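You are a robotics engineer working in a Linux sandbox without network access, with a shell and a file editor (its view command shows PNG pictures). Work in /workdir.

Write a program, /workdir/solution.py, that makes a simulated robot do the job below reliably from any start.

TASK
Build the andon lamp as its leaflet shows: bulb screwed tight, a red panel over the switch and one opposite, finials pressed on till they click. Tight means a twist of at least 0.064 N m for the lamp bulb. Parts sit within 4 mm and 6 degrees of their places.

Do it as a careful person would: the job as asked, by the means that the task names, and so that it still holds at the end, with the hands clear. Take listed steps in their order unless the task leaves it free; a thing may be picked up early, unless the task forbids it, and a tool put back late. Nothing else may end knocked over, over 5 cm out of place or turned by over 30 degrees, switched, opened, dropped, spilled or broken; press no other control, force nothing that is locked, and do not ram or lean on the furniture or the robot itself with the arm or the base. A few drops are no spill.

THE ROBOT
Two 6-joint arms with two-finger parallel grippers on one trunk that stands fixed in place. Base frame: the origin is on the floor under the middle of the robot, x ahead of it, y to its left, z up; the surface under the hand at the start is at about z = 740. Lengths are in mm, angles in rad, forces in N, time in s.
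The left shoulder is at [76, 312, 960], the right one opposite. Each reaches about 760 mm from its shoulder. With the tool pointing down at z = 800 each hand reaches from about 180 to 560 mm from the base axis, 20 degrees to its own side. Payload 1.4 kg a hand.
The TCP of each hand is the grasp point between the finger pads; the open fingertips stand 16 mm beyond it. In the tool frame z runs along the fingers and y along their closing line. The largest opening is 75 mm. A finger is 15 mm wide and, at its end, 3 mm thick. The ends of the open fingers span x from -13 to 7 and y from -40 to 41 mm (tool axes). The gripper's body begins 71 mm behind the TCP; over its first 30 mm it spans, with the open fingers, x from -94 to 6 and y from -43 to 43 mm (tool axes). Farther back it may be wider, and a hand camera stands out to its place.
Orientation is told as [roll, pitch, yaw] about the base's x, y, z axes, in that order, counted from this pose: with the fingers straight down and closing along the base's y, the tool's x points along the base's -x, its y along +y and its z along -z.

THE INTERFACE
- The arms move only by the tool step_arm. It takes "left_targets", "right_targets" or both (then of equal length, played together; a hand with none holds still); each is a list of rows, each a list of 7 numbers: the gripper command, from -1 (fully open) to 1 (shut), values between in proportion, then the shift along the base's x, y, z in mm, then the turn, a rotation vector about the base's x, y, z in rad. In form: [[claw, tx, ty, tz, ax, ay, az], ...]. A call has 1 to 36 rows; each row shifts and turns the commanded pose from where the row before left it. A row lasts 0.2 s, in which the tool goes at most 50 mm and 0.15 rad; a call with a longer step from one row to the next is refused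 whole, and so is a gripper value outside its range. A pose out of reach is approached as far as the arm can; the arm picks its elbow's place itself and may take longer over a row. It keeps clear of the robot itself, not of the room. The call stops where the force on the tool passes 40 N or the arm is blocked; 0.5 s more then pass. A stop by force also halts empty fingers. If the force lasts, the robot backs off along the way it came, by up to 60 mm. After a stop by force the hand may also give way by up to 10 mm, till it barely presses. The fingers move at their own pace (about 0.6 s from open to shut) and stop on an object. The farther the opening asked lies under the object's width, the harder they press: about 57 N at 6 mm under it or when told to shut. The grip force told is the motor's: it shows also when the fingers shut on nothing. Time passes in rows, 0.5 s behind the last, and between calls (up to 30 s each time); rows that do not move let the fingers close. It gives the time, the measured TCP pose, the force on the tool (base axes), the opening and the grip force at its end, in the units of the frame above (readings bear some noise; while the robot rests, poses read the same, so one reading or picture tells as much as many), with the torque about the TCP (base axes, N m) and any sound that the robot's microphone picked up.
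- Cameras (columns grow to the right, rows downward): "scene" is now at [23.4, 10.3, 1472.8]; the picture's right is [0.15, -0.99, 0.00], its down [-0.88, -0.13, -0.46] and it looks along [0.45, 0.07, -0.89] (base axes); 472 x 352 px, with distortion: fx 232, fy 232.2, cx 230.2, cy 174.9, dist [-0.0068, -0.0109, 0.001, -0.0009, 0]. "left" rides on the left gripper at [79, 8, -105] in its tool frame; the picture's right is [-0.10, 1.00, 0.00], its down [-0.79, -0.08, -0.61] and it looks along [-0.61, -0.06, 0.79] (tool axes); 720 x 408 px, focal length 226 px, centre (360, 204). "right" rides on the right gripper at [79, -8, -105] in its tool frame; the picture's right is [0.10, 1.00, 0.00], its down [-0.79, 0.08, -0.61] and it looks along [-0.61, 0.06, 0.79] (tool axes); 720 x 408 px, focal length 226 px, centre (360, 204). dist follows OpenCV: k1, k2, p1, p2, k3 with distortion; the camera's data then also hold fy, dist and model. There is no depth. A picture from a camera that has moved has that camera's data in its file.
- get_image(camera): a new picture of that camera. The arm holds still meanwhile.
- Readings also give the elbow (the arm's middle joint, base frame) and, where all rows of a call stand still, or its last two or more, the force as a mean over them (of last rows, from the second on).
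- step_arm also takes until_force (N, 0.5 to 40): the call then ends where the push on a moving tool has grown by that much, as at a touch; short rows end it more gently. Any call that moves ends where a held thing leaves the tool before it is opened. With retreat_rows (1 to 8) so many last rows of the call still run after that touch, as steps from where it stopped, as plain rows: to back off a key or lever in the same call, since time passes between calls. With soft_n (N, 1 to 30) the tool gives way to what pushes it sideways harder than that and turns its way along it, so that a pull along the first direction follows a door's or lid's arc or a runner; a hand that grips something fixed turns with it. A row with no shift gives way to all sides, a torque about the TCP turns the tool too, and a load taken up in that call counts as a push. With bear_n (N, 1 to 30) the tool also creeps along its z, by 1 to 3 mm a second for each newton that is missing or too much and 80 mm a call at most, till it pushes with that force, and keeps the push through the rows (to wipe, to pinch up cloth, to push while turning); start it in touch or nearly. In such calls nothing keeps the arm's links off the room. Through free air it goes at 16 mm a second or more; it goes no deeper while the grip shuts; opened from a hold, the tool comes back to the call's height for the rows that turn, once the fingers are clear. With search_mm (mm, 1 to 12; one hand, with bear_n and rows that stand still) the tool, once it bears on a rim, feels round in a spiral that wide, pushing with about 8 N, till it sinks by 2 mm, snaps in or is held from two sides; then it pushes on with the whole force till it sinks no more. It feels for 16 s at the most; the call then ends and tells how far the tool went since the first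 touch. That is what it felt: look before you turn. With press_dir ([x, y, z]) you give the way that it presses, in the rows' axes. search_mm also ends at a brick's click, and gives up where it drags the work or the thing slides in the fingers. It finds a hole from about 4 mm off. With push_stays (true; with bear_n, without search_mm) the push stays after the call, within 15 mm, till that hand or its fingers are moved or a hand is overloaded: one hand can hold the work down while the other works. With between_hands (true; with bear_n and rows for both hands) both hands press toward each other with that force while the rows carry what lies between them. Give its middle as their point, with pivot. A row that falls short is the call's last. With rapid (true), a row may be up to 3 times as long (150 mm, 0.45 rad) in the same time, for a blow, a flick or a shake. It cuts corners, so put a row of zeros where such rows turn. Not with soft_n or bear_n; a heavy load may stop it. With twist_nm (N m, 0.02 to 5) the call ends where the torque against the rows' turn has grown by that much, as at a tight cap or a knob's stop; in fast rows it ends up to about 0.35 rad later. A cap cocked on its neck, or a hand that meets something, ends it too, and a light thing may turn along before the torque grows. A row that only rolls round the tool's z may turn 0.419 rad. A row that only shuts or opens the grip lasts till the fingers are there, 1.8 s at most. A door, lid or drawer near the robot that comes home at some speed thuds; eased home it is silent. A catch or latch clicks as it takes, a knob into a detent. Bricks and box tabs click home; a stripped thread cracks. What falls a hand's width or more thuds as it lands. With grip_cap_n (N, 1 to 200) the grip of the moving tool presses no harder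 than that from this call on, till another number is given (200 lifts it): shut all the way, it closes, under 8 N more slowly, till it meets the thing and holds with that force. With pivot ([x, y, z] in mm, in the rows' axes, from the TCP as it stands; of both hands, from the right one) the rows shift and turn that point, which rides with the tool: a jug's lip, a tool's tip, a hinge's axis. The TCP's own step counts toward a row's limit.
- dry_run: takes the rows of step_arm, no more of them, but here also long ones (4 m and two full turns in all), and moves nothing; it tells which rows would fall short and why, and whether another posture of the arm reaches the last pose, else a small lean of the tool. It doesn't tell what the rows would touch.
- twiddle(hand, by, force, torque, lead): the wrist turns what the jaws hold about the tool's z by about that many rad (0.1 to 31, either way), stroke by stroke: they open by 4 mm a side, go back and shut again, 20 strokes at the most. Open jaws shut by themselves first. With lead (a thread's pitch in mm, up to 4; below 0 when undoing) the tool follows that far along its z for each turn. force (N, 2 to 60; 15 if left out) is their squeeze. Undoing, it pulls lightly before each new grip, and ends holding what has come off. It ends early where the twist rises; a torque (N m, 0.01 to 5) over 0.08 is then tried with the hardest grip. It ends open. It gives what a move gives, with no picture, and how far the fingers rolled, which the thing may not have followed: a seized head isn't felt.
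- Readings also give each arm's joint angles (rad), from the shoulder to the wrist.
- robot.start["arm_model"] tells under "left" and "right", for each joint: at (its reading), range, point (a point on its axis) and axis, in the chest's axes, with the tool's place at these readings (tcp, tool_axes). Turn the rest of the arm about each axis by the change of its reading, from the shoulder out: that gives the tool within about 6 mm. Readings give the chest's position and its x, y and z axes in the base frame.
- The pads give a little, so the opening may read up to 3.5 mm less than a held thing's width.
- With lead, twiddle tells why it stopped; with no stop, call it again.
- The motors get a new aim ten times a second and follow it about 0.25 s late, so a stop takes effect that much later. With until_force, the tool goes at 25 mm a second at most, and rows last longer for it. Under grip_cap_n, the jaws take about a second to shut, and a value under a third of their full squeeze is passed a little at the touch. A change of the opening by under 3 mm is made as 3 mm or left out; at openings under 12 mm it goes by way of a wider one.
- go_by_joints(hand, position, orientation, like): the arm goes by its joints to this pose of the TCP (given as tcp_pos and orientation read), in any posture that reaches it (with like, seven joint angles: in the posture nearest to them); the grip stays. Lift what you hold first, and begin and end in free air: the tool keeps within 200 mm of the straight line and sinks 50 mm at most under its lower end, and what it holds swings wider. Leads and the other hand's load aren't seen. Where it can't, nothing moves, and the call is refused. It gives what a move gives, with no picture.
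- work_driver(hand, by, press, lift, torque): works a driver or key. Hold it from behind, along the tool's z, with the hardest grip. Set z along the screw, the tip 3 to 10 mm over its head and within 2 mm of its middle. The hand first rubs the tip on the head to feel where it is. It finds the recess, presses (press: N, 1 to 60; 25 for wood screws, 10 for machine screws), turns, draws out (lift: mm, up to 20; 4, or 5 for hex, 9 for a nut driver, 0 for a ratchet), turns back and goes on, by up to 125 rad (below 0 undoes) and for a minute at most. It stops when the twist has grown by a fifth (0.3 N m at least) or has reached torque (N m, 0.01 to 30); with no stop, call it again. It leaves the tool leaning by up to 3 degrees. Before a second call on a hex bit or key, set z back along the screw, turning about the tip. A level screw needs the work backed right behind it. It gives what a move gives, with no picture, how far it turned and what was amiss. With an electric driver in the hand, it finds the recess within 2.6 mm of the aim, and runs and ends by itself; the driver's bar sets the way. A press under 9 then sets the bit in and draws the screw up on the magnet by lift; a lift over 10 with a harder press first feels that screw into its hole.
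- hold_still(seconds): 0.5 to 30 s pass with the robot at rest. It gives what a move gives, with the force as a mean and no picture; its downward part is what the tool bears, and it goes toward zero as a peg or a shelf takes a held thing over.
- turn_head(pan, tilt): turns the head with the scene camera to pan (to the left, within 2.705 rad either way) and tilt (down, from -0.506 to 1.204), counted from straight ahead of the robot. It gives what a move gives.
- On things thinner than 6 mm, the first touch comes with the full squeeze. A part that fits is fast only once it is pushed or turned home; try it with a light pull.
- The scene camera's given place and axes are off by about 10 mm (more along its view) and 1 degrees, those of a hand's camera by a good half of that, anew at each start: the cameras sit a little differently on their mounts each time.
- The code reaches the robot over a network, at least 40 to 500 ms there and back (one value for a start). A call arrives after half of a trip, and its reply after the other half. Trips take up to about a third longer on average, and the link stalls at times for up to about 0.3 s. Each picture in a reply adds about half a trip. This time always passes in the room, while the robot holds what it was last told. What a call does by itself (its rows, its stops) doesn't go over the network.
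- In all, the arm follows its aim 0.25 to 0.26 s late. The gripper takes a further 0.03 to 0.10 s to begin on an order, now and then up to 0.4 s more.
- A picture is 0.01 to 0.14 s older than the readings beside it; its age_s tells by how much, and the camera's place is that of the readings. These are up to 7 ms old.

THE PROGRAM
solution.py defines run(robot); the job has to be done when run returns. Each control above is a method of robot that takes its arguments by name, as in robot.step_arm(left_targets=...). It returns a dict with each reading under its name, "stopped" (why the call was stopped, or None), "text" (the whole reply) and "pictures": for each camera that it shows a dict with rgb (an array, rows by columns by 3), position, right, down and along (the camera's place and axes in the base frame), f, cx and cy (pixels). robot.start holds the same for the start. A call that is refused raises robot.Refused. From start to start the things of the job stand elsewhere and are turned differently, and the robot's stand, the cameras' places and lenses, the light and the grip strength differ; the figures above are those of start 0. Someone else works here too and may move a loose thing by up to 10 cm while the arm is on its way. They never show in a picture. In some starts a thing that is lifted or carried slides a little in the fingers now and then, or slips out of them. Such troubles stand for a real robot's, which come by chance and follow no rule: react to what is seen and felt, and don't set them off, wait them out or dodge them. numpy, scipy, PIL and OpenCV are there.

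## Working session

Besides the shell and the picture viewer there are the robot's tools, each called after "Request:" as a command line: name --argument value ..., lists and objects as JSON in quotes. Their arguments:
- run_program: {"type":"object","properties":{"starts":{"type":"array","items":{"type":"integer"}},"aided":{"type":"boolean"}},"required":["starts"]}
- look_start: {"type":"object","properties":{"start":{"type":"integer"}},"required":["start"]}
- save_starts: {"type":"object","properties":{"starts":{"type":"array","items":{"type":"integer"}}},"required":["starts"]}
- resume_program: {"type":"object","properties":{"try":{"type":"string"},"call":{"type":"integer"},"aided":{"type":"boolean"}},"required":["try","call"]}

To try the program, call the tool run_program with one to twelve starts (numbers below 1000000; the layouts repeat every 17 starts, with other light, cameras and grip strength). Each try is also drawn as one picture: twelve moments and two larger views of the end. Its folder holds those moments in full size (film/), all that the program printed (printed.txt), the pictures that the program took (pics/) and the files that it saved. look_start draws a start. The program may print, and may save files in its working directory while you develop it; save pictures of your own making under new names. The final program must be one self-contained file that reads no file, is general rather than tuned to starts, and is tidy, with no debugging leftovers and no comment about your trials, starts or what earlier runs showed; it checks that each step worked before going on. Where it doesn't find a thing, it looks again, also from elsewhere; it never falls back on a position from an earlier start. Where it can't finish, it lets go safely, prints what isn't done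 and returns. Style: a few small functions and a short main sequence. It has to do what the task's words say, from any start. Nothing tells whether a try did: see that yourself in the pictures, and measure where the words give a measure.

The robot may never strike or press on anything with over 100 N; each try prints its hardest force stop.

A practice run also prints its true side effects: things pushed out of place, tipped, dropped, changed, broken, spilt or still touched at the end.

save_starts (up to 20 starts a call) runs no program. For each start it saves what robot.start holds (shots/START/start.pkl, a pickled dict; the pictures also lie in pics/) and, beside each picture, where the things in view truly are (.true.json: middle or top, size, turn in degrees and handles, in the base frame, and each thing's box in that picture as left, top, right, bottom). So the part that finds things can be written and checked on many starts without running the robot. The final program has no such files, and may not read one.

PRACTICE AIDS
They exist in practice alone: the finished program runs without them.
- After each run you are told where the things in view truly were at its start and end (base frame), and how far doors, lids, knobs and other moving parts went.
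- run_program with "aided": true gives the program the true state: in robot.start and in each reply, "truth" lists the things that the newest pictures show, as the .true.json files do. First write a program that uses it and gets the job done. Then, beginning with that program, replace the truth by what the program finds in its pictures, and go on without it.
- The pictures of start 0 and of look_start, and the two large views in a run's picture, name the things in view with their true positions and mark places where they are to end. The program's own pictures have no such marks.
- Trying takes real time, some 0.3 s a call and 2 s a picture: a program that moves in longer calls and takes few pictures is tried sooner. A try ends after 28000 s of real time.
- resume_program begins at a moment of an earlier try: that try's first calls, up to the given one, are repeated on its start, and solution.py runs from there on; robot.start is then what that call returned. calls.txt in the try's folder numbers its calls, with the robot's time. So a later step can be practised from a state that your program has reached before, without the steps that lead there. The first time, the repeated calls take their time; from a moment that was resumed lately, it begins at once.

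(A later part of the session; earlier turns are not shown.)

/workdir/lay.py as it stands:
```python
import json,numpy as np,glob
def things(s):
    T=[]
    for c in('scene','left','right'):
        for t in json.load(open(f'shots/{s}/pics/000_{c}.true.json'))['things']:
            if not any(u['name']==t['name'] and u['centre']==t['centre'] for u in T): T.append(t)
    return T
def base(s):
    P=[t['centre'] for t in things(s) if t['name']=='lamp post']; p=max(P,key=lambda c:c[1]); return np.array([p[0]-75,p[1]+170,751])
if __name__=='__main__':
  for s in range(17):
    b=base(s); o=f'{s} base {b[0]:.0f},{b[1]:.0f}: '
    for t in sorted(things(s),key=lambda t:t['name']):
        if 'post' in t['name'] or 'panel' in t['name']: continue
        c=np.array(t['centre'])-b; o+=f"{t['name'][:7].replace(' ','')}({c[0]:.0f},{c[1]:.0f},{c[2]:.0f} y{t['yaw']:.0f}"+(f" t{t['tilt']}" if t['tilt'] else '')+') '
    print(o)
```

```bash
cd /workdir && cat t62.py && cat t64.py && OMP_NUM_THREADS=1 python t62.py 025 panel 2>&1 | cut -c1-220 | head -90
```

```text
import re,sys,glob,numpy as np
np.set_printoptions(precision=1,suppress=True)
want=sys.argv[2]
for f in sorted(glob.glob(f'runs/{int(sys.argv[1]):03d}_start*/log.txt')):
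    kind=''
    for l in open(f):
        m=re.search(r'move (.*?) (left|right) (\S+).*None \[(.*?)\]',l)
        if m: kind=m[1]; arm=m[2][0]; tl=m[4].split()[1]
        if want not in kind: continue
        m=re.search(r'\[(\d+)\]\s+over .*\(array\(\[(.*?)\]\), (.*?), (.*?)\)',l)
        if m: v=np.array([float(x) for x in m[2].split(',')]); tt=m[4]
        m=re.search(r'near \[(.*?)\] \[(.*?)\]',l)
        if m: near=np.array(m[1].split(),float); lead=np.array(m[2].split(),float)
        m=re.search(r'\[(\d+)\]\s+in \[(.*?)\] \[(.*?)\]',l)
        if m:
            g=np.array(m[2].split(),float); ok=g[2]<-3.5
            print(f.split('/')[1][9:],m[1],arm,tl,'OK ' if ok else 'BAD','err(lead)',(v[:2]*lead[:2]).round(1),'z%.1f'%v[2],'near',(near[:2]*lead[:2]).round(1),'z%.1f'%near[2],'in',(g[:2]*lead[:2]).round(1),'z%.1f'%g[2],'rot',g[3:].round(),'F',m[3].split()[-1])
"""true panel and posts round calls: RUN START calls"""
from dbg import *
import lay
run,s=int(sys.argv[1]),int(sys.argv[2]); C=rec.calls(run,s); B=lay.base(s%17)
for n in map(int,sys.argv[3:]):
    r=C[n][2]; o=[]
    for t in r.get('truth',[]):
        c=np.array(t['centre'])-B
        if ('panel' in t['name'] or 'post' in t['name']) and abs(c[1])<90: o.append(f"{t['name'][:8]} {c.round(1)} y{t['yaw']:.0f} t{t['tilt']}")
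    print(n,C[n][0],' | '.join(o))
80 462 l 50. OK  err(lead) [-0.  -0.4] z-0.6 near [0.  1.2] z-0.3 in [0.1 1.3] z-12.3 rot [ 4. -5.  4.] F 0.5
80 486 l 30. OK  err(lead) [-0.  -0.4] z0.5 near [ 0.1 -0.9] z6.6 in [0.1 2.7] z-18.6 rot [7. 3. 3.] F 2.4
80 509 l 30. OK  err(lead) [ 1.4 -0.1] z-0.4 near [-0.   0.2] z-0.7 in [0.6 0.1] z-17.0 rot [ 3. 12. -4.] F 1.2
80 531 l 50. OK  err(lead) [ 1.5 -0. ] z-0.7 near [ 0.7 -0.1] z-0.2 in [-2.4  0.1] z-23.7 rot [10. 23. -4.] F 2.1
81 370 l 50. BAD err(lead) [-0.  -1.2] z1.0 near [-0.  -0.5] z-0.6 in [-0.  -1.9] z-1.4 rot [-17. -32.  -2.] F 7.3
81 381 l 50. BAD err(lead) [0. 0.] z0.8 near [0.  0.3] z-3.3 in [ 0.  -2.8] z-2.9 rot [-18. -31.  -5.] F 4.1
81 390 l 50. OK  err(lead) [ 0.  -2.7] z1.2 near [-0.  -1.3] z13.7 in [-0.   6.2] z-5.4 rot [-26.  -7.  -6.] F 7.2
81 399 l 50. OK  err(lead) [-0.  5.] z2.4 near [ 0.  -0.9] z-0.7 in [ 0.  -0.5] z-5.1 rot [-13.  -6.   3.] F 4.2
81 408 l 50. OK  err(lead) [ 0.  -5.3] z2.3 near [-0.   1.2] z-3.5 in [-0.   2.6] z-6.9 rot [-16.  -8.  -3.] F 5.
81 417 l 50. OK  err(lead) [ 0.  -6.2] z3.2 near [-0.  -0.1] z-5.7 in [-0.   0.8] z-6.7 rot [ -3. -13.   3.] F 4.3
81 428 l 50. OK  err(lead) [-0.   7.3] z3.2 near [ 0.  -0.1] z-4.9 in [0.  2.5] z-6.8 rot [-4. -3. -4.] F 1.7
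81 437 l 50. OK  err(lead) [-0.   6.5] z3.7 near [0.  1.2] z0.3 in [ 0. -1.] z-7.5 rot [-6. -6. -2.] F -0.7
81 446 l 50. OK  err(lead) [-0.   7.1] z3.2 near [-0.   1.1] z-0.9 in [-0.   1.6] z-8.0 rot [ -6. -14.   3.] F 0.5
81 458 l 50. BAD err(lead) [ -0.  -37.5] z36.5 near [0.  0.3] z-0.4 in [0.  5.9] z10.2 rot [-36. -62.  -1.] F 10.2
81 467 l 50. OK  err(lead) [ 0.  37.7] z35.9 near [ 0.  -0.4] z4.8 in [-0.   2.5] z-22.5 rot [17.  2.  1.] F 1.2
81 512 l 50. BAD err(lead) [0.  1.8] z-9.1 near [0.  2.5] z1.5 in [0.  3.5] z4.3 rot [-33. -34.   0.] F 5.5
81 521 l 50. BAD err(lead) [-0.   2.3] z-9.4 near [-0.   2.3] z1.6 in [-0.   1.8] z4.4 rot [-36. -16.  -1.] F 9.5
81 529 l 50. BAD err(lead) [0.  2.6] z-9.4 near [0.  0.8] z1.2 in [0.  3.4] z4.1 rot [-34. -29.   4.] F 8.9
81 538 l 50. BAD err(lead) [-0.  -2.1] z-9.6 near [-0.  -0.6] z-5.3 in [-0.  -2.9] z4.4 rot [-38. -34.  -6.] F 5.1
81 547 l 50. OK  err(lead) [-0. -2.] z-9.6 near [0.  0.3] z1.3 in [-0.   1.7] z-17.9 rot [ 7. 14.  1.] F 2.5
82 333 r 55. OK  err(lead) [-0.   1.5] z1.0 near [ 0.  -1.8] z-0.9 in [ 0. -1.] z-24.5 rot [-16.  15.  -1.] F -1.1
82 357 l 35. OK  err(lead) [ 0.  -0.3] z-0.3 near [ 0.  -0.4] z1.8 in [-0.   2.8] z-15.7 rot [8. 6. 4.] F 1.3
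82 381 l 30. OK  err(lead) [-1.2  0. ] z-0.0 near [-0.6  0. ] z2.0 in [ 2.2 -0. ] z-16.7 rot [9. 4. 3.] F -2.4
82 405 l 45. OK  err(lead) [-2.4 -0. ] z0.3 near [ 1. -0.] z-0.0 in [2. 0.] z-13.9 rot [2. 6. 3.] F 0.1
83 311 l 45. OK  err(lead) [-0. -1.] z0.9 near [-0.  1.] z-0.5 in [-0.   1.6] z-19.3 rot [ 8. 11. -1.] F 1.
83 333 l 30. OK  err(lead) [ 0.  -0.4] z0.6 near [-0.   0.5] z0.9 in [0.  1.9] z-16.3 rot [1. 3. 6.] F 1.3
83 354 l 20. OK  err(lead) [-0.6  0. ] z-0.1 near [-0.3  0. ] z0.6 in [ 2.7 -0. ] z-14.2 rot [ 5.  4. -2.] F -0.7
83 375 l 30. OK  err(lead) [ 0.5 -0. ] z0.9 near [ 0.1 -0. ] z-1.2 in [2.1 0. ] z-15.3 rot [4. 5. 4.] F 0.7
84 372 l 30. BAD err(lead) [-0.   0.2] z-0.2 near [0.  0.6] z4.1 in [-0.  2.] z-1.6 rot [-14.  14.   5.] F 7.5
84 381 l 30. BAD err(lead) [ 0.  -2.3] z0.3 near [0.  0.4] z3.1 in [-0.   3.3] z-3.4 rot [-17.   7.  -2.] F 5.5
84 390 l 30. BAD err(lead) [0. 4.] z1.2 near [ 0.  -0.6] z-0.9 in [-0.  -2.7] z-3.1 rot [-18. -26.  -6.] F 3.
84 399 l 30. BAD err(lead) [-0.  -3.6] z0.9 near [0.  1.5] z-1.3 in [-0.  -0.8] z-3.4 rot [-0. -3. -6.] F 6.9
84 408 l 30. OK  err(lead) [ 0.  -4.1] z0.9 near [0.  0.4] z-1.5 in [-0.  1.] z-3.7 rot [ -3.   5. -11.] F 5.3
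84 416 l 30. BAD err(lead) [0.  3.8] z1.2 near [0.  0.6] z0.1 in [ 0.  -1.2] z-3.3 rot [-17. -12.   3.] F 5.1
84 424 l 30. OK  err(lead) [-0.   4.2] z0.8 near [0.  1.3] z-1.9 in [ 0.  -0.6] z-3.9 rot [-14. -11.  -2.] F 7.7
84 433 l 30. OK  err(lead) [-0. -4.] z1.8 near [0.  2.4] z-0.4 in [-0.  -5.5] z-19.0 rot [ 23.  44. -17.] F 1.5
84 472 l 40. BAD err(lead) [0. 2.] z-5.5 near [0.  0.9] z-1.7 in [0.  2.6] z0.9 rot [-24. -29.   0.] F 3.1
84 481 l 40. BAD err(lead) [0.  2.4] z-4.9 near [-0.   1.2] z-1.9 in [0.  2.8] z0.7 rot [-32. -25.   9.] F 5.7
84 490 l 40. OK  err(lead) [0.  2.7] z-5.5 near [-0.   1.8] z-1.4 in [-0.  -1.6] z-15.4 rot [15.  6.  6.] F 1.2
84 518 l 60. OK  err(lead) [ 0.  -0.9] z0.1 near [0.  0.3] z-1.0 in [0.  2.7] z-19.0 rot [ 6. 13.  0.] F -0.3
85 310 l 50. OK  err(lead) [-0.   0.2] z0.3 near [-0.  -0.5] z-1.8 in [-0.  -0.2] z-18.5 rot [11. 11. -1.] F 2.3
85 333 l 30. OK  err(lead) [-0.   0.1] z0.3 near [0.  0.4] z-1.9 in [-0.   2.4] z-14.0 rot [ 6.  2. -1.] F 1.7
85 355 l 25. OK  err(lead) [0.3 0. ] z0.6 near [1. 0.] z2.1 in [-1.5 -0. ] z-19.4 rot [ 6. 16.  0.] F 0.2
85 376 l 35. OK  err(lead) [1.3 0. ] z0.1 near [-0.9  0. ] z-1.0 in [-2.8 -0. ] z-20.7 rot [12. 18. -8.] F 2.1
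86 409 r 50. BAD err(lead) [-0.1  0.1] z-1.3 near [0.2 1.6] z-1.9 in [-0.5 -1.7] z0.5 rot [ 20. -32.  -1.] F 5.6
86 425 r 50. OK  err(lead) [0.1 0.3] z-0.9 near [0.2 2. ] z-5.3 in [-1.5 -9.9] z-25.8 rot [-39.  64.  -5.] F 2.5
86 467 l 45. BAD err(lead) [-0.1 -0.6] z0.2 near [ 0.  -1.4] z-0.3 in [-0.3  7. ] z-2.1 rot [-40. -25.  -4.] F 0.7
86 476 l 45. BAD err(lead) [ 0.  -0.3] z-0.1 near [ 0.  -0.6] z-3.2 in [-0.2  6.1] z-1.8 rot [-27. -23.   2.] F 2.6
86 485 l 45. OK  err(lead) [0.  1.2] z0.4 near [ 0.  -1.3] z3.3 in [-0.   1.3] z-21.8 rot [ 5. 10. -3.] F -0.2
90 407 r 50. OK  err(lead) [ 0.  -0.8] z0.2 near [ 0. -0.] z-2.1 in [0.  2.4] z-22.4 rot [-8. 17. -3.] F 0.2
90 431 l 35. OK  err(lead) [-0.  2.] z0.1 near [-0.  -1.9] z-7.1 in [-0.  -0.9] z-19.2 rot [16. 10.  1.] F 1.7
90 455 l 35. OK  err(lead) [-1.  0.] z0.3 near [ 0.4 -0. ] z0.2 in [ 1.6 -0. ] z-14.8 rot [ 5.  4. -4.] F 1.9
90 479 l 55. OK  err(lead) [-0.9  0. ] z0.4 near [ 0.8 -0. ] z1.2 in [-0.3  0. ] z-14.8 rot [-2. -4.  3.] F -0.5
91 389 l 50. OK  err(lead) [-0. -1.] z-0.2 near [-0.  -1.8] z1.8 in [0.  1.8] z-21.1 rot [ 8. 15.  6.] F 2.2
91 411 l 30. BAD err(lead) [-0.  -0.6] z0.1 near [0.  0.4] z0.7 in [-0.  -1.6] z-1.3 rot [-28. -28.   2.] F 3.8
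91 419 l 30. OK  err(lead) [-0.  -1.4] z-0.8 near [ 0.  -0.3] z0.2 in [0.  2.3] z-15.4 rot [3. 8. 0.] F 0.5
91 442 l 25. OK  err(lead) [-1.7  0. ] z0.4 near [-1.1  0. ] z2.3 in [ 2.5 -0. ] z-16.6 rot [ 9. 10.  2.] F 1.8
91 466 l 35. OK  err(lead) [ 2.3 -0. ] z0.6 near [-1.6 -0. ] z-7.4 in [-2.5  0. ] z-16.2 rot [-1. 11. -7.] F 2.9
93 403 r 75. OK  err(lead) [-0.  -1.2] z1.6 near [ 0.  -0.6] z0.6 in [0.  3.7] z-18.7 rot [-12.  17.  -7.] F -0.6
93 425 l 25. OK  err(lead) [-0.   0.8] z0.9 near [0. 1.] z1.6 in [0.  0.2] z-16.3 rot [5. 3. 0.] F -0.1
93 449 l 20. OK  err(lead) [-1.9 -0. ] z0.3 near [0.7 0. ] z0.8 in [1.6 0. ] z-15.7 rot [5. 6. 0.] F -0.9
93 474 l 25. OK  err(lead) [-0.7 -0. ] z1.2 near [ 0.1 -0. ] z-0.8 in [ 2.4 -0. ] z-17.8 rot [ 6.  7. -2.] F -0.6
94 398 r 70. BAD err(lead) [0.  2.6] z-0.5 near [-0.   0.1] z-3.8 in [ 0. -1.] z-0.7 rot [ 17. -30.  -1.] F 0.7
94 406 r 70. BAD err(lead) [-0.   0.3] z-0.9 near [-0.  -0.7] z-1.8 in [ 0.  -0.1] z-0.9 rot [ 14. -21.   2.] F 1.5
94 415 r 70. OK  err(lead) [ 0.  -0.8] z-0.3 near [ 0.  -0.3] z-8.3 in [ 0.  -1.1] z-22.7 rot [-17.  18.  -7.] F 0.9
94 440 l 40. OK  err(lead) [-0.  -1.1] z0.4 near [ 0.  -0.7] z-0.4 in [0.  2.3] z-15.1 rot [3. 6. 3.] F 0.3
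94 470 l 30. OK  err(lead) [ 2.9 -0. ] z-0.5 near [0.1 0. ] z-0.5 in [-0.5  0. ] z-17.7 rot [4. 5. 4.] F 1.5
96 317 l 45. OK  err(lead) [0.  0.8] z-2.5 near [0.  0.5] z0.1 in [0.  1.4] z-20.7 rot [ 6. 10. -2.] F 0.3
96 346 l 50. OK  err(lead) [-0.  -1.4] z-0.6 near [ 0.  -0.1] z0.3 in [-0.   2.4] z-20.4 rot [12. 14.  1.] F 0.8
96 370 l 25. OK  err(lead) [0.  0.5] z0.4 near [-0.   0.7] z1.8 in [-0.  -1.7] z-20.3 rot [16. 14.  3.] F -2.6
96 395 l 20. OK  err(lead) [-0.7  0. ] z0.1 near [-1.1  0. ] z1.0 in [2.6 0. ] z-17.3 rot [6. 9. 0.] F 1.
96 416 l 30. OK  err(lead) [-1.4 -0. ] z-0.1 near [-0.6 -0. ] z2.1 in [3.3 0. ] z-18.0 rot [ 8. 15.  2.] F -1.4
```

```bash
cd /workdir && cat src/g_bench.py && cat hooks.py
```

```text
# ---------------------------------------------------------------- the bench and what is on it

PARKED = np.array([-0.72, -0.05, 1.55, 1.4, 1.57, -0.3])
LIFT = 30.0
SEEN_TWICE = np.array([1.0, 1.0, 0.8, 0.02, 0.02, 0.02])
IN_RACK = np.array([0.8, 1.5, 0.3, 0.004, 0.02, 0.01])
NUDGED = np.array([2.0, 2.0, 0.015])
STANDING = np.array([0.5, 0.5, 0.3, 0.004, 0.004, 0.02])


class Thing:
    """Something on the bench, with the covariance of its pose.  While it is held, its pose is in the tool's frame.

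    A part that lies loose has a rest, which is its way of lying; lift is the height at which it comes free.
    """

    def __init__(self, kind, T, spread=SEEN_TWICE, landmark=False):
        self.kind, self.shape, self.pose = kind, SHAPES[kind], T
        self.cover, self.landmark, self.seated = np.diag(np.square(spread)), landmark, False
        self.rest, self.lift, self.doubted, self.unseen, self.balks = None, LIFT, False, 0, 0


def kit():
    """The things whose places on the board are given."""
    things = [Thing("table", np.eye(4)), Thing("bin", np.eye(4))]
    things += [Thing(kind, np.eye(4), landmark=True) for kind in ("board", "stands", "base")]
    things += [Thing("post", pose([*stand, 88]), STANDING, True) for stand in STANDS]
    return things + [Thing(kind, pose([*rack, 62], np.pi / 2 * Z), IN_RACK)
                     for kind, rack in zip(2 * ["red panel", "cream panel"], RACKS)]


class Bench:
    """The robot's picture of the bench, kept up to date with its cameras."""

    def __init__(self, robot):
        self.robot, self.things = robot, kit()
        self.arms = [Arm(robot, "left"), Arm(robot, "right")]
        self.head_error, self.astray = np.eye(4), []
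        self.base = next(thing for thing in self.things if thing.kind == "base")
        self.base.seated, self.lamp_cover = True, np.diag(NUDGED ** 2) / 25
        self.seats = lamp_seats(self.base)

    def other(self, arm):
        return self.arms[arm is self.arms[0]]

    def held(self):
        return self.arms[0].held or self.arms[1].held

    def next_seat(self, kind):
        return next(seat for seat in self.seats if seat.kind == kind and not seat.part)

    def lose(self, part, place):
        """Forgets a part that is not where it was, and notes where to look for it."""
        self.things = [thing for thing in self.things if thing is not part]
        self.astray.append((part.kind, place))
        for seat in self.seats:
            seat.part = None if seat.part is part else seat.part

    def loose(self):
        return [t for t in self.things if t.rest is not None and t not in (arm.held for arm in self.arms)]

    def bodies(self, without=()):
        """Shapes and poses of the things that no hand holds."""
        left_out = [*without, *(arm.held for arm in self.arms)]
        return [(thing.shape, thing.pose) for thing in self.things if thing not in left_out]

    def arm_bodies(self, arm):
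        forearm, wrist, tool = arm.frames(arm.q)
        hand = arm.hand() + [(BRACKET, np.eye(4))]
        return [(shape, tool @ T) for shape, T in hand] + list(zip(LIMBS, (forearm, wrist)))

    def obstacles(self, without=(), more=()):
        """What stands on the table and the board."""
        floor = [t for t in self.things if t.kind in ("table", "board")]
        return Obstacles(self.bodies([*without, *floor]) + list(more))

    def travel(self, arm, goal, shake=True):
        """Takes an arm to joint angles on a free way, once the other arm is parked."""
        other = self.other(arm)
        if abs(other.q - PARKED).max() > 0.1 and goal is not PARKED:
            self.travel(other, PARKED, shake=False)
        obstacles, load = Obstacles(self.bodies() + self.arm_bodies(other), ROOMY), arm.held and (arm.held.shape, arm.held.pose)
        width = max(arm.width, OPEN * (1 - arm.claw) / 2)
        arm.move(route(arm, goal, lambda q: arm_clearance(arm, q, obstacles, width, load)), shake)

    def match(self, arm, view, spread, free, marks):
        """Fits the tool's pose, the lamp's slide and the poses of the free things to a hand camera's picture."""
        tool, eye = arm.tool, inv(arm.mount)

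        def model(x):
            world = eye @ inv(nudged(tool, x[:6]))
            lamp = world @ self.lamp_slide(x[6:9])
            poses = [nudged(t.pose, step) for t, step in zip(free, x[9:].reshape(-1, 6))] + [t.pose for t in marks]
            return [[(t.shape, (lamp if t.seated else world) @ T) for t, T in zip([*free, *marks], poses)]]

        rest = self.bodies([*free, *marks]) + self.arm_bodies(self.other(arm))
        hand = arm.hand() + ([(arm.held.shape, arm.held.pose)] if arm.held else [])
        others = [(shape, eye @ inv(tool) @ T) for shape, T in rest] + [(shape, eye @ T) for shape, T in hand]
        prior = block_diag(spread, self.lamp_cover, *(t.cover + 1e-8 * np.eye(6) for t in free))
        faith = [1] * len(free) + [1 if t.landmark else 0.01 for t in marks]
        lost, fits = np.trace(spread[3:, 3:]) > 0.02 ** 2, []
        for attempt in range(10 if lost else 1):
            fit = Fit([view], model, [others], prior, faith=faith)
            fit.y[:6] = RANDOM.normal(0, 1, 6) * (attempt > 0)
            fit.share, fit.length = fit.align().support()
            fit.quality = fit.share @ (fit.length * faith) / (fit.length @ faith + 50)
            fit.good, fit.lost = bool(fit.quality > (0.55 if lost else 0.28)), lost
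            fits.append(fit)
            if fit.quality > 0.65:
                break
        return max(fits, key=lambda fit: fit.quality)

    def look(self, arm, free=(), view=None):
        """Takes a picture, and corrects the poses of the arm, the lamp and the free things by it."""
        fresh, view = not view, view or arm.picture()
        spread, gain = arm.doubt()
        marks = [t for t in self.things if t.kind not in ("table", "bin") and t not in [*free, self.held()]]
        view.pose = arm.tool @ arm.mount
        view.others = view.sees([body for a in self.arms for body in self.arm_bodies(a)])
        fit = self.match(arm, view, spread, free, marks)
        lamp = fit.length * [t.seated for t in [*free, *marks]]
        lamp_share = fit.share @ lamp / lamp.sum() if lamp.sum() > 400 else 1
        view.placed, view.lamp_amiss = fit.good, lamp_share < 0.15
        view.quality, view.lamp = fit.quality, (round(fit.share @ lamp / (lamp.sum() + 1), 2), round(lamp.sum()))  #dbg
        if fresh and lamp_share < 0.27 and not fit.lost and self.find_lamp(view):
            return self.look(arm, free, view)
        for k, thing in enumerate(free):
            thing.pose = nudged(thing.pose, fit.x[6 * k + 9:6 * k + 15])
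            thing.share, thing.length = fit.share[k], fit.length[k]
        if view.placed:
            arm.learn(fit.x[:6], spread - fit.covariance[:6, :6], gain)
            self.move_lamp(self.lamp_slide(fit.x[6:9]))
            self.lamp_cover = fit.covariance[6:9, 6:9] + np.diag(NUDGED ** 2) / 400
        view.pose = arm.tool @ arm.mount
        return view

    def find_lamp(self, view):
        """Searches a picture for a lamp that was pushed aside; tells whether it was found."""
        seated = [thing for thing in self.things if thing.seated]
        others = view.sees(self.bodies(seated)) + view.others

        def model(x):
            return [view.sees([(t.shape, self.lamp_slide(x) @ t.pose) for t in seated])]

        for attempt in range(24):
            fit = Fit([view], model, [others], [55, 55, 0.2])
            fit.y = RANDOM.normal(0, min(attempt / 8, 1), 3)
            share, length = fit.search((8, 5, 3, 2, 1.2), 300, 0.4).refine().support()
            if share @ length > 0.5 * length.sum() + 60:
                print("  LAMP FOUND", fit.x * [1, 1, 1000], attempt, round(share @ length / length.sum(), 2))  #dbg
                self.move_lamp(self.lamp_slide(fit.x))
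                self.lamp_cover = np.diag(NUDGED ** 2)
                return True
        print("  lamp not found", view.lamp)  #dbg
        return False

    def lamp_slide(self, step):
        """The motion of the lamp when it slides and turns on the board."""
        return self.base.pose @ pose([*step[:2], 0], step[2] * Z) @ inv(self.base.pose)

    def move_lamp(self, motion):
        for thing in self.things:
            if thing.seated:
                thing.pose = motion @ thing.pose

    def head_view(self):
        view = View(self.robot.get_image(camera="scene")["pictures"]["scene"])
        view.pose = self.head_error @ self.arms[0].stand @ view.told
        view.others = view.sees([body for arm in self.arms for body in self.arm_bodies(arm)])
        return view

    def find_board(self, view):
        """Sets the world frame from a picture of the head camera."""
        bodies = [(t.shape, t.pose) for t in self.things if t.kind != "table"]
        for _ in range(12):
            guess = pose([RANDOM.normal(465, 25), RANDOM.uniform(-100, 200), 751])
            view.pose = inv(guess) @ view.told

            def model(x):
                return [[(shape, inv(view.pose) @ pose(x[:3], x[3:]) @ T) for shape, T in bodies]]

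            fit = Fit([view], model, [[(SHAPES["table"], inv(view.pose))]], [45, 70, 12, 0.015, 0.015, 0.04])
            share, _ = fit.search((8, 5, 3, 2, 1.2), 1200).refine().support()
            if share[3] > 0.5 and share.mean() > 0.4:
                world = guess @ pose(fit.x[:3], fit.x[3:])
                scale = (view.told[2, 3] - 751) / (view.told[2, 3] - world[2, 3])
                upright = pose(view.told[:3, 3] + scale * (world - view.told)[:3, 3], twist(world)[5] * Z)
                self.head_error = inv(world) @ upright
                for arm in self.arms:
                    arm.stand = inv(upright)
                view.pose = inv(world) @ view.told
                return True
        return False

    def find_leaflet(self, view):
        others = [(shape, inv(view.pose) @ T) for shape, T in self.bodies()]
        best = 0, pose([150, 40, TABLE_TOP])
        for y in (-60, 10, 80, 150):
            def at(x):
                return pose([200 + x[0], y + x[1], TABLE_TOP], x[2] * Z)

            fit = Fit([view], lambda x: [[(SHAPES["leaflet"], inv(view.pose) @ at(x))]], [others], [30, 40, 0.08])
            share = fit.search((6, 3, 1.5)).refine().support()[0][0]
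            if share > max(best[0], 0.4):
                best = share, at(fit.x)
        self.things.append(Thing("leaflet", best[1]))


def calibrate_mount(arm, views, widths):
    """Finds where the camera sits on the hand from the gripper's outline in its own pictures."""
    def model(x):
        return [[(shape, inv(nudged(arm.mount, x)) @ T) for shape, T in arm.hand(w)[:3]] for w in widths]

    others = [[(MOTOR, inv(arm.mount))]] * len(views)
    fits = [Fit(views, model, others, [5, 5, 5, 0.008, 0.008, 0.008]).search((8, 5, 3, 2)).refine((4, 3, 2, 1.5))
            for _ in range(3)]
    best = max(fits, key=lambda fit: fit.support()[0].mean())
    arm.mount = nudged(arm.mount, best.x)
import sys,os,time; sys.path.insert(0,'/workdir')
import rec
np.set_printoptions(precision=1,suppress=True,linewidth=200)
def said(reply):
    return ' | '.join(l for l in reply['text'].split('\n') if not l.startswith(('time','left','right','chest','head pan','truth')))[:260]
def checkpoint(bench,steps):
    bench.left=len(steps)
    if not steps or len(steps)>21: return
    what=f"{steps[0][3].kind} {steps[0][3].local[:2, 3]}" if len(steps)<20 else steps[0][0]
    n=bench.robot.n; print(f'== {what} call {n} t={max(a.reply["time"] for a in bench.arms):.0f} cpu={time.process_time():.0f}',flush=True)
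    rec.dump((bench,bench.seats),f'state{n}.pkl',globals())
    if len(steps)<=STOP: raise SystemExit
STOP=-1
def keep(bench,part,views,found):
    import copy
    b=copy.copy(bench); b.overview=None; b.arms=[]; b.seats=[]; V=[copy.copy(v) for v in views]
    for v in V: v.tint=None; v.rgb=cv2.imencode('.png',v.rgb)[1]
    rec.dump((b,part,V,found,found and true(part.kind,found.pose[:3,3])),f'exam{bench.robot.n}.pkl',globals())
def report(bench):
    print('== end',f't={max(a.reply["time"] for a in bench.arms):.0f} cpu={time.process_time():.0f}',sum(bool(s.part) for s in bench.seats))
    builtins.print('filled',sum(bool(s.part and s.fast) for s in bench.seats),'of 19')
def resume(bench):
    import glob
    now=bench.robot.start['time']
    if now<1: return bench
    C=[]
    for f in glob.glob(f'/workdir/runs/*_start{START}/state*.pkl'):
        d,n=f[:-4].split('/state')
        if os.path.exists(d+'/calls.txt') and d!=os.getcwd():
            t=[float(l.split()[1]) for l in open(d+'/calls.txt') if l.split()[0]==n]
            if t: C.append((round(abs(t[0]-now),0),-int(d.split('/')[-1][:3]),f,int(n)))
    _,_,f,n=min(C); bench.robot.n=n; print('resumed',f,min(C)[0])
    b,old=rec.restore(f,globals(),bench.robot); b.seats=lamp_seats(b.base)
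    for k,v in bench.__dict__.items(): b.__dict__.setdefault(k,v)
    for a,new in zip(b.arms,bench.arms):
        for k,v in new.__dict__.items(): a.__dict__.setdefault(k,v)
    for t in b.things:
        for k,v in bench.base.__dict__.items(): t.__dict__.setdefault(k,v)
    for s,o in zip(b.seats,old): s.part,s.fast=o.part,getattr(o,"fast",s.fast)
    return b
import builtins,traceback
LOG=open('log.txt','w')
def print(*a,**k): builtins.print(*([f'[{REC[0].n}]'] if REC else []),*a,file=LOG,flush=True)
REC=[]
def mm(g): return g*[1,1,1,1e3,1e3,1e3]
START=int(os.getcwd().split('start')[-1]) if 'start' in os.getcwd() else 0
NAMES={'battery pack':'battery','bulb holder':'holder','lamp bulb':'bulb','brass finial':'finial','plain rail':'plain rail','lipped rail':'lipped rail','lamp post':'post','red lamp panel':'red panel','cream lamp panel':'cream panel'}
def true(kind,p):
    """true place less p, yaw, tilt"""
    r=REC[0]
    if not r.truth: return ''
    if not hasattr(true,'base'):
        import lay; d=os.getcwd(); os.chdir('/workdir'); true.base=lay.base(START%17); os.chdir(d)
    c=[(np.array(t['centre'])-true.base-p,t['yaw'],t['tilt']) for t in r.truth if NAMES.get(t['name'])==kind]
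    return min(c,key=lambda c:norm(c[0])) if c else ''
```

```bash
cd /workdir && for s in 80 81 82 83 84 85 86 90 91 93 94 96; do echo "--- $s"; awk '/== red panel \[55/{f=1} /== red panel \[-55/{f=0} f' runs/025_start$s/log.txt | grep -E "move|over|near| in \[" | head -5 | cut -c1-230; done
```

```text
--- 80
[448]   move red panel left 4.7 [-157.  170.   62.] to [20.8  2.8 97.8] None [50. 50.] 4.0
[458]   over 0.69 (np.float64(0.75), 602) [12.9  0.1  3.8 -1.  -3.3  2.4] lamp [-33.8  -2.   87.4] seat [-0.1  0.1] [0.0, 0.75] (array([ 0.1, -0.8,  0.5]), -85.0, 0)
[460]   over 0.67 (np.float64(0.73), 435) [ 0.5  1.6  0.7 -2.4  5.9  7.4] lamp [-33.8  -1.9  87.3] seat [0.1 0.1] [0.0, 0.65] (array([ 0.3, -0.4, -0.6]), -85.0, 0)
[461]   near [-0.4  1.2 -0.3  4.4  8.3  0.8] [-0.1  1.  -0. ]
[462]   in [ -0.9   1.3 -12.3   3.6  -5.4   3.8] [ 0.6 -0.4  0.5] [-1.  7.  1.]
--- 81
[356]   move red panel left 5.1 [-17. 170.  62.] to [55.8  1.4 97.8] None [50. 50.] 4.0
[365]   over 0.62 (np.float64(0.64), 413) [10.9 -0.1  3.6 -1.   1.7  2.2] lamp [0.3 1.5 0.6] seat [-0.3  0.1] [0.0, 0.59] (array([-0. , -0.8,  0.3]), -90.0, 0)
[367]   over 0.62 (np.float64(0.62), 290) [ 2.4  0.5 -6.7  9.1  8.9 -2.1] lamp [0.3 1.6 0.7] seat [-0.3  0.1] [0.0, 0.47] (array([ 0.3, -1.2,  1. ]), -90.0, 1)
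[369]   near [ 0.  -0.5 -0.6  0.6 -2.6 -1.9] [-0.  1.  0.]
[370]   in [  3.   -1.9  -1.4 -16.8 -32.1  -2.1] [ 6.  -0.7  7.3] [38.  6. -3.]
--- 82
[318]   move red panel right 5.2 [-157.  170.   62.] to [54.4  0.1 97.8] None [55. 55.] 4.0
[328]   over 0.63 (np.float64(0.71), 503) [ 12.6   0.9   3.4   5.8 -12.2   0.9] lamp [-0.7  0.1  0.8] seat [ 0.  -0.1] [0.73, 0.0] (array([0.2, 1.8, 0.1]), -90.0, 1)
[330]   over 0.56 (np.float64(0.62), 397) [ 0.5 -1.3 -0.7 -6.4  3.2 -4.1] lamp [-0.6  0.2  0.5] seat [0.1 0. ] [0.66, 0.0] (array([1. , 1.5, 1. ]), -90.0, 0)
[332]   near [-1.2 -1.8 -0.9 -2.3  6.3 -5.9] [-0.  1.  0.]
[333]   in [ -0.8  -1.  -24.5 -16.4  15.1  -1.1] [-1.4 -0.6 -1.1] [-2. -2. -3.]
--- 83
[297]   move red panel left 6.1 [-17. 170.  62.] to [54.7 -0.8 97.8] None [45. 45.] 4.0
[306]   over 0.63 (np.float64(0.7), 538) [ 15.1  -2.2   3.  -10.5 -13.7   2.9] lamp [-0.2 -0.4 -4.7] seat [0.1 0.2] [0.0, 0.64] (array([ 0.2, -0.7,  0.7]), -90.0, 1)
[308]   over 0.64 (np.float64(0.66), 340) [-1.1  2.4 -5.8 11.3 20.4  7.3] lamp [-0.2 -0.3 -4.5] seat [0.2 0. ] [0.0, 0.59] (array([-0.2, -1. ,  0.9]), -90.0, 1)
[310]   near [-1.1  1.  -0.5  4.4  0.6  6.2] [0. 1. 0.]
[311]   in [ -0.7   1.6 -19.3   7.7  11.4  -1.4] [3.1 0.8 1. ] [1. 3. 1.]
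--- 84
[358]   move red panel left 5.5 [-17. 170.  62.] to [ 9.1  1.7 97.8] None [30. 30.] 4.0
[367]   over 0.52 (np.float64(0.52), 878) [14.   0.5 -1.1 -7.9 -1.8  5.4] lamp [-45.6   0.1  30.3] seat [ 0.1 -0.2] [0.0, 0.56] (array([ 0.5,  0. , -0.4]), -88.0, 0)
[369]   over 0.51 (np.float64(0.5), 900) [ 0.1  0.3  2.1 -2.  -0.5  6.2] lamp [-45.5   0.1  30.3] seat [ 0.1 -0.2] [0.0, 0.38] (array([-0.4, -0.2, -0.2]), -88.0, 0)
[371]   near [  4.5  -0.6   4.1  -3.4 -22.6   1.1] [ 0. -1. -0.]
[372]   in [ -8.8  -2.   -1.6 -13.8  13.6   5.1] [ 1.9 -0.3  7.5] [54. 17.  7.]
--- 85
[296]   move red panel left 4.6 [-17. 170.  62.] to [54.7  0.6 97.8] None [50. 50.] 4.0
[306]   over 0.6 (np.float64(0.58), 346) [16.1  1.8  2.5 -3.  -3.7 12.6] lamp [-0.   0.3  1.9] seat [0.2 0.1] [0.0, 0.54] (array([-0.1, -0.7,  0.2]), -91.0, 0)
[308]   over 0.58 (np.float64(0.54), 274) [-0.3 -0.8 -1.4 -0.2  3.5  2.1] lamp [-0.   0.2  2.2] seat [0.1 0.1] [0.0, 0.55] (array([-0.4, -0.2,  0.3]), -90.0, 1)
[309]   near [-0.7  0.5 -1.8  3.1  4.4  4.8] [ 0. -1.  0.]
[310]   in [ -1.    0.2 -18.5  11.3  11.2  -1. ] [ 3.2 -0.8  2.3] [ 1. -2.  3.]
--- 86
[395]   move red panel right 4.6 [-157.  170.   62.] to [17.5  0.8 97.8] None [50. 50.] 4.0
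[404]   over 0.59 (np.float64(0.71), 506) [ 15.9  -1.1   1.3   1.   -1.9 -10.3] lamp [-37.5   3.3 -50.8] seat [0.1 0.1] [0.68, 0.0] (array([ 0.4,  0.2, -1. ]), -93.0, 1)
[406]   over 0.53 (np.float64(0.63), 369) [-1.7  0.9 -0.  -1.4  2.1 -2.4] lamp [-37.3   3.5 -51.4] seat [0.1 0.4] [0.66, 0.0] (array([ 0.6, -0.1, -1.3]), -93.0, 0)
[408]   near [-2.4 -1.6 -1.9 -2.3  1.1  1.9] [-0.1 -1.  -0. ]
[409]   in [  5.    1.7   0.5  20.5 -31.8  -1.4] [ 2.4 -0.1  5.6] [-17.   6.  -4.]
--- 90
[393]   move red panel right 4.2 [-157.  170.   62.] to [53.7 -0.7 97.8] None [50. 50.] 4.0
[403]   over 0.51 (np.float64(0.56), 438) [13.5  0.4  1.7 -1.3 -5.7 -6. ] lamp [-1.3 -0.4 -3.3] seat [0.1 0.2] [0.55, 0.0] (array([-0.3,  0.9,  0.4]), -90.0, 0)
[405]   over 0.52 (np.float64(0.63), 332) [ 0.8  0.4 -3.5 -1.3  2.1 -2.3] lamp [-1.3 -0.4 -3.5] seat [0.2 0.2] [0.57, 0.0] (array([-0.1,  0.8,  0.2]), -90.0, 1)
[406]   near [-0.9  0.  -2.1 -0.9  0.1  3.4] [-0. -1.  0.]
[407]   in [ -0.6  -2.4 -22.4  -7.8  17.3  -3.4] [-0.6  0.   0.2] [ 1. -2. -5.]
--- 91
[375]   move red panel left 4.3 [-17. 170.  62.] to [54.3  0.8 97.8] None [50. 50.] 4.0
[384]   over 0.62 (np.float64(0.68), 443) [12.8 -1.9 -0.2 -3.9 -0.1  4.5] lamp [-0.6  0.7  1.5] seat [ 0.  -0.1] [0.0, 0.59] (array([ 0.4, -0.5,  0.5]), -90.0, 0)
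[386]   over 0.62 (np.float64(0.69), 376) [ 1.5  0.5 -0.9  0.9 -1.3  1.5] lamp [-0.6  0.6  1.8] seat [-0.  -0.3] [0.0, 0.67] (array([ 0.1, -1. , -0.2]), -90.0, 0)
[388]   near [ 1.  -1.8  1.8 -2.8 -5.4 -8.7] [-0.  1.  0.]
[389]   in [ -2.1   1.8 -21.1   8.2  15.3   5.7] [3.7 0.2 2.2] [2. 4. 2.]
--- 93
[388]   move red panel right 9.0 [-157.  170.   62.] to [ 26.6   0.1 117.8] None [75. 75.] 4.0
[398]   over 0.18 (np.float64(0.32), 66) [12.1  0.3 -0.2 -2.8 -0.6  2.7] lamp [-28.6   0.4 -12.4] seat [-0.2 -0. ] [0.27, 0.0] (array([0. , 1.6, 1.5]), -91.0, 0)
[400]   over 0.28 (np.float64(0.48), 67) [ 1.  -0.2  2.9  5.4 -3.9  2.9] lamp [-28.6   0.4 -12.4] seat [-0.5 -0.2] [0.63, 0.0] (array([0.2, 1.2, 1.6]), -90.0, 0)
[402]   near [-0.5  0.6  0.6  2.4 -3.   2.1] [-0. -1. -0.]
[403]   in [ -1.7  -3.7 -18.7 -11.5  17.   -6.8] [-3.  -1.3 -0.6] [ 4. -7.  0.]
--- 94
[381]   move red panel right 8.9 [-157.  170.   62.] to [ 16.8   2.6 117.8] None [70. 70.] 4.0
[391]   over 0.31 (np.float64(0.41), 177) [ 16.4   0.6   6.4   1.5  -8.4 -10.3] lamp [-38.1   0.1  47. ] seat [-0.1 -0. ] [0.48, 0.0] (array([ 0.6, -1.1,  0.1]), -87.0, 1)
[393]   over 0.13 (np.float64(0.35), 30) [ -1.8  -0.3 -10.6  -8.1  16.4  -0.4] lamp [-38.1   0.1  47. ] seat [-0.1 -0. ] [0.0, 0.0] (array([ 0.5, -0.9,  1.1]), -87.0, 1)
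[395]   over 0.3 (np.float64(0.5), 99) [ 2.3 -1.1  0.8 -3.7 -2.   2.4] lamp [-38.1   0.1  46.8] seat [-0.4 -0.2] [0.5, 0.0] (array([ 1.9, -2.6, -0.5]), -88.0, 0)
[397]   near [-1.4 -0.1 -3.8 -4.9  8.5 -2.4] [ 0. -1. -0.]
--- 96
[303]   move red panel left 4.2 [-17. 170.  62.] to [55.3  0.5 97.8] None [45. 45.] 4.0
[312]   over 0.67 (np.float64(0.75), 492) [14.5  1.4 -0.4  0.2  4.2  6.8] lamp [0.3 0.4 0.3] seat [-0.1  0.1] [0.0, 0.73] (array([-0.7,  0.9,  0.3]), -90.0, 0)
[314]   over 0.36 (np.float64(0.34), 385) [-0.2  0.4 -2.2  4.4  8.2 25.2] lamp [0.3 0.5 0.2] seat [1.2 0.1] [0.0, 0.56] (array([-2.8,  0.8, -2.5]), -90.0, 0)
[316]   near [-0.   0.5  0.1  0.7 -1.7  0.9] [-0.  1.  0.]
[317]   in [ -1.2   1.4 -20.7   6.   10.5  -2.1] [ 0.2 -0.3  0.3] [-2.  4. -2.]
```

```bash
cd /workdir && cat src/l_survey.py src/h_find.py && cat t66.py
```

```text
# ---------------------------------------------------------------- searching the bench

KIT = {"battery": 1, "holder": 1, "bulb": 1, "plain rail": 2, "lipped rail": 2, "finial": 4,
       "post": 4, "red panel": 2, "cream panel": 2}


def missing(bench, kind):
    return KIT[kind] - sum(thing.kind == kind for thing in bench.things)


def glance(bench, points, wish, distance, arms=None, liking=lambda eye: 1):
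    """A picture from where a hand shows most of the points wished for, in a list that is empty if there is none."""
    arm, q = best_viewpoint(bench, arms or bench.arms, points, wish, distance, liking)
    if not arm:
        return []
    bench.travel(arm, q, shake=False)
    view = bench.look(arm)
    return [study(bench, view)] if view.placed else []


def close_view(bench, part, earlier):
    """A glance at a part from near by, and from another side than the earlier ones."""
    def liking(eye):
        sides = [norm(np.cross(unit(eye - middle), unit(view.pose[:3, 3] - middle))) for view in earlier]
        return min(sides + [0.75]) / norm(eye - middle)

    middle, points = part.pose[:3, 3], apply(part.pose, skin(part.shape, 6))
    points = points[RANDOM.choice(len(points), 40)]
    return glance(bench, points, np.ones(40), (150, 300), liking=liking)


def examine(bench, part):
    """Measures a part by close pictures from new sides till two fits agree; forgets it if it is not there."""
    views, part.doubted = [], False
    for least in (POSSIBLE, 0.2, 0.24, 0.24):
        views += close_view(bench, part, views) or close_view(bench, part, views)
        if views:
            bench.things.remove(part)
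            if part.rest is None:
                found = fitted(part.kind, part.pose, LYING_ASLANT / 2, views[-3:], bench.bodies())
            else:
                found = detect(bench, part.kind, views, floor_grid(bench, 4, part.pose[:3, 3], 35), part)
            print("  examined", part.kind, part.pose[:3, 3].round(), [(round(v.quality, 2), round(norm((v.pose - part.pose)[:3, 3]))) for v in views], found and (found.pose[:3, 3].round(), found.rest, getattr(found, "flat", 0), round(np.degrees(np.arccos(found.pose[2, 2].clip(-1, 1)))), round(found.share, 2), round(found.merit, 2), true(part.kind, found.pose[:3, 3])))  #dbg
            keep(bench, part, views, found)  #dbg
            if not found or found.merit < least:
                return False
            change = gap(nearest_alike(part.kind, part.pose, found.pose), found.pose)
            part.pose, part.rest = found.pose, found.rest
            bench.things.append(part)
            if len(views) > 1 and found.merit > LIKELY and norm(change[:3]) < 3 and norm(change[3:]) < 0.25:
                break
    return True


def note_parts(bench, kind, views, places):
    """Adds the missing parts of a kind that the pictures show; gives the places that are still open."""
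    doubts = 0
    while missing(bench, kind) and views and doubts < 2:
        part = detect(bench, kind, views, places)
        if not part or part.merit < POSSIBLE:
            break
        print("  found", kind, part.pose[:3, 3].round(), part.rest, round(part.merit, 2), true(kind, part.pose[:3, 3]))  #dbg
        bench.things.append(part)
        if not examine(bench, part):
            doubts, places = doubts + 1, places[norm(places - part.pose[:3, 3], axis=1) > 30]
    return places


def look_round(bench, kinds, centre, radius, batches, views=()):
    """Takes batches of pictures round a point from ever new places, till no part of these kinds is missing."""
    points, views = floor_grid(bench, 20, centre, radius), list(views)
    points = points[bench.obstacles().gaps(points) > 5]
    wish, places = np.ones(len(points)), dict.fromkeys(kinds, floor_grid(bench, 4, centre, radius))
    for shots in batches if len(points) else ():
        if any(missing(bench, kind) for kind in kinds):
            for view in (view for _ in range(shots) for view in glance(bench, points, wish, (185, 380))):
                wish *= 1 - 0.97 * insight(view, view.pose, points, view.sees(bench.bodies()) + view.others)
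                views.append(view)
            places = {kind: note_parts(bench, kind, views[-9:], places[kind]) for kind in kinds}
    return views


def catch_up(bench):
    """Examines the parts that are in doubt, and looks for those that went astray round where they were."""
    if bench.held():
        return
    for part in [thing for thing in bench.things if thing.doubted]:
        if not examine(bench, part):
            bench.lose(part, part.pose[:3, 3])
    while bench.astray:
        kind, place = bench.astray.pop()
        look_round(bench, [kind], place, 150, (2, 2, 2))


def calibrate(bench):
    """Parks the arms, and finds where their cameras sit."""
    start = bench.robot.start
    for arm in bench.arms:
        arm.claw, arm.lens = 0.6, View(start["pictures"][arm.name])
        arm.move([PARKED])
        calibrate_mount(arm, [arm.lens, arm.picture()], [start[arm.name + "_grip_width"], arm.width])
    return True


def find_board(bench):
    """Finds the board and the leaflet with the head camera."""
    for pan, tilt in ((None, None), (0.1, 1.0), (-0.2, 0.9), (0.4, 0.9)):
        if pan is not None:
            bench.robot.turn_head(pan=pan, tilt=tilt)
        view = bench.head_view()
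        if bench.find_board(view):
            bench.find_leaflet(view)
            bench.overview = study(bench, view)
            return True
    raise Setback("the board with the lamp base is not in sight")


def get_bearings(bench, arm):
    """Shows the board to a hand's camera from high up, for a first measure of the arm's errors."""
    corners = np.c_[70 * np.array(CORNERS), np.full(4, BASE_TOP + 1)]
    if not glance(bench, corners, np.ones(4), (330, 420), [arm]):
        raise Setback(f"the {arm.name} hand's camera does not find the board")
    return True


def redness(bench, panel, views):
    """How red the pictures show the faces of a panel."""
    points = apply(panel.pose, np.array(list(itertools.product(range(-35, 36, 7), (-2.1, 2.1), range(-48, 49, 8)))))
    red, total = 0, 1e-6
    for view in views:
        shown = insight(view, view.pose, points, view.sees(bench.bodies()) + view.others)
        red, total = red + shown @ probe(view, points[None])[0][0, :, 0], total + shown.sum()
    return red / total


def survey(bench):
    """Looks for all loose parts, and tells the red panels from the cream ones."""
    views = look_round(bench, KIT, 0 * X, 700, (6, 3, 3), [bench.overview])
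    panels = sorted((t for t in bench.things if "panel" in t.kind), key=lambda panel: -redness(bench, panel, views))
    print("  panels", [(p.kind[0], round(redness(bench, p, views), 2)) for p in panels])  #dbg
    for panel, kind in zip(panels, 2 * ["red panel"] + 2 * ["cream panel"]):
        panel.kind, panel.shape = kind, SHAPES[kind]
    return True


# ---------------------------------------------------------------- looking round

def ground(points):
    """Height of the board or the table under points."""
    x, y = points[..., 0], points[..., 1]
    return np.where((x > FELT[0][0] - 3) & (x < FELT[0][1] + 3) & (abs(y) < FELT[1][1] + 3), 0.0, TABLE_TOP)


def floor_grid(bench, step, centre, radius):
    """Points just over the places round a centre where a part may lie."""
    points = np.mgrid[-270:235:step, -540:600:step, 0:1].reshape(3, -1).T.astype(float)
    points = points[norm(points[:, :2] - centre[:2], axis=1) < radius]
    points[:, 2] = ground(points) + 10
    for leaflet in (t for t in bench.things if t.kind == "leaflet"):
        x, y, _ = apply(inv(leaflet.pose), points).T
        points = points[(x < 0) | (abs(y) > 215)]
    return points


def insight(view, camera, points, bodies):
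    """How well a camera would show the points, from 0 where they are hidden to 1 where they are near."""
    seen = apply(inv(camera), points)
    uv = view.project(seen)
    shown = view.holds(uv, 10) & (seen[:, 2] > 30)
    shown[shown] = view.cast(bodies, uv[shown])[0] > seen[shown, 2] - 2
    return shown * (1 - np.exp(-(320 / np.maximum(seen[:, 2], 150)) ** 4))


def viewpoints(bench, arm, points, wish, distance):
    """Reachable, roomy joint angles from which the hand camera looks at the points that are wished for."""
    n = 3000
    turns = spin(2, RANDOM.uniform(-np.pi, np.pi, n)) @ spin(1, RANDOM.normal(0, 0.4, n))
    tools = turns @ spin(0, RANDOM.normal(0, 0.3, n)) @ TOOL_DOWN
    spot = arm.mount[:3, 3] + np.outer(RANDOM.uniform(*distance, n), [-0.25, 0, 0.97])
    tools[:, :3, 3] = points[RANDOM.choice(len(points), n, p=wish / wish.sum())] - apply_each(tools, spot)
    q, reach = arm.angles(tools)
    q = q[(reach > 0.08) & (tools[:, 2, 3] > distance[0] - 115)][:150]
    return q[arm_clearance(arm, q, Obstacles(bench.bodies(), ROOMY), arm.width) >= ROOMY]


def best_viewpoint(bench, arms, points, wish, distance, liking):
    """The arm and joint angles with which a hand camera shows most of the points that are wished for."""
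    best, wanted = (0, None, None), wish > 0.05 * wish.max()
    for arm in arms:
        hand = [(shape, inv(arm.mount) @ T) for shape, T in arm.hand()]
        change = abs(bench.other(arm).q - PARKED).max() > 0.1
        for q in viewpoints(bench, arm, points, wish, distance)[:40]:
            camera = arm.frames(q)[2] @ arm.mount
            bodies = [(shape, inv(camera) @ T) for shape, T in bench.bodies(bench.loose())] + hand
            worth = wish[wanted] @ insight(arm.lens, camera, points[wanted], bodies) * liking(camera[:3, 3])
            worth /= 1 + 0.1 * abs(q - arm.q).max() + 0.4 * change
            if worth > best[0]:
                best = worth, arm, q
    return best[1:]
from dbg import *
C=rec.calls(25,94); b,seats=restore(25,94,483,C); b.seats=seats
p=[t for t in b.things if t.kind=='cream panel' and not t.seated][0]; print(p.pose[:3,3],p.lift)
h=grasps('cream panel'); tool=p.pose@h['tool']; ok=tool[:,2,2]<.05; h,tool=h[ok],tool[ok]; ob=b.obstacles([p])
for arm in b.arms:
    back=-h['approach']; q,reach=arm.angles(np.stack([tool,tool@slid(back/2,Z),tool@slid(back,Z),raised(tool,15),raised(tool,30)]))
    lee=np.multiply.outer([[1],[1],[1],[1],[1]],LEEWAY); r=reach_left(q-lee).min(0); good=(reach>-1).all(0)
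    room=arm_clearance(arm,np.nan_to_num(q).reshape(-1,6),ob,17).reshape(5,-1).min(0)
    for k in np.flatnonzero(good&(r>-.1)&(abs(h['middle'][:,0])<1)&(h['middle'][:,2]>50))[::2]: print(arm.name,np.degrees(np.arctan2(tool[k,1,2],-tool[k,2,2])).round(),np.sign(tool[k,0,1]),q[:,k,3].max().round(2),'%.2f'%r[k],room[k].round(1))
print(LOWEST,HIGHEST*100)
```

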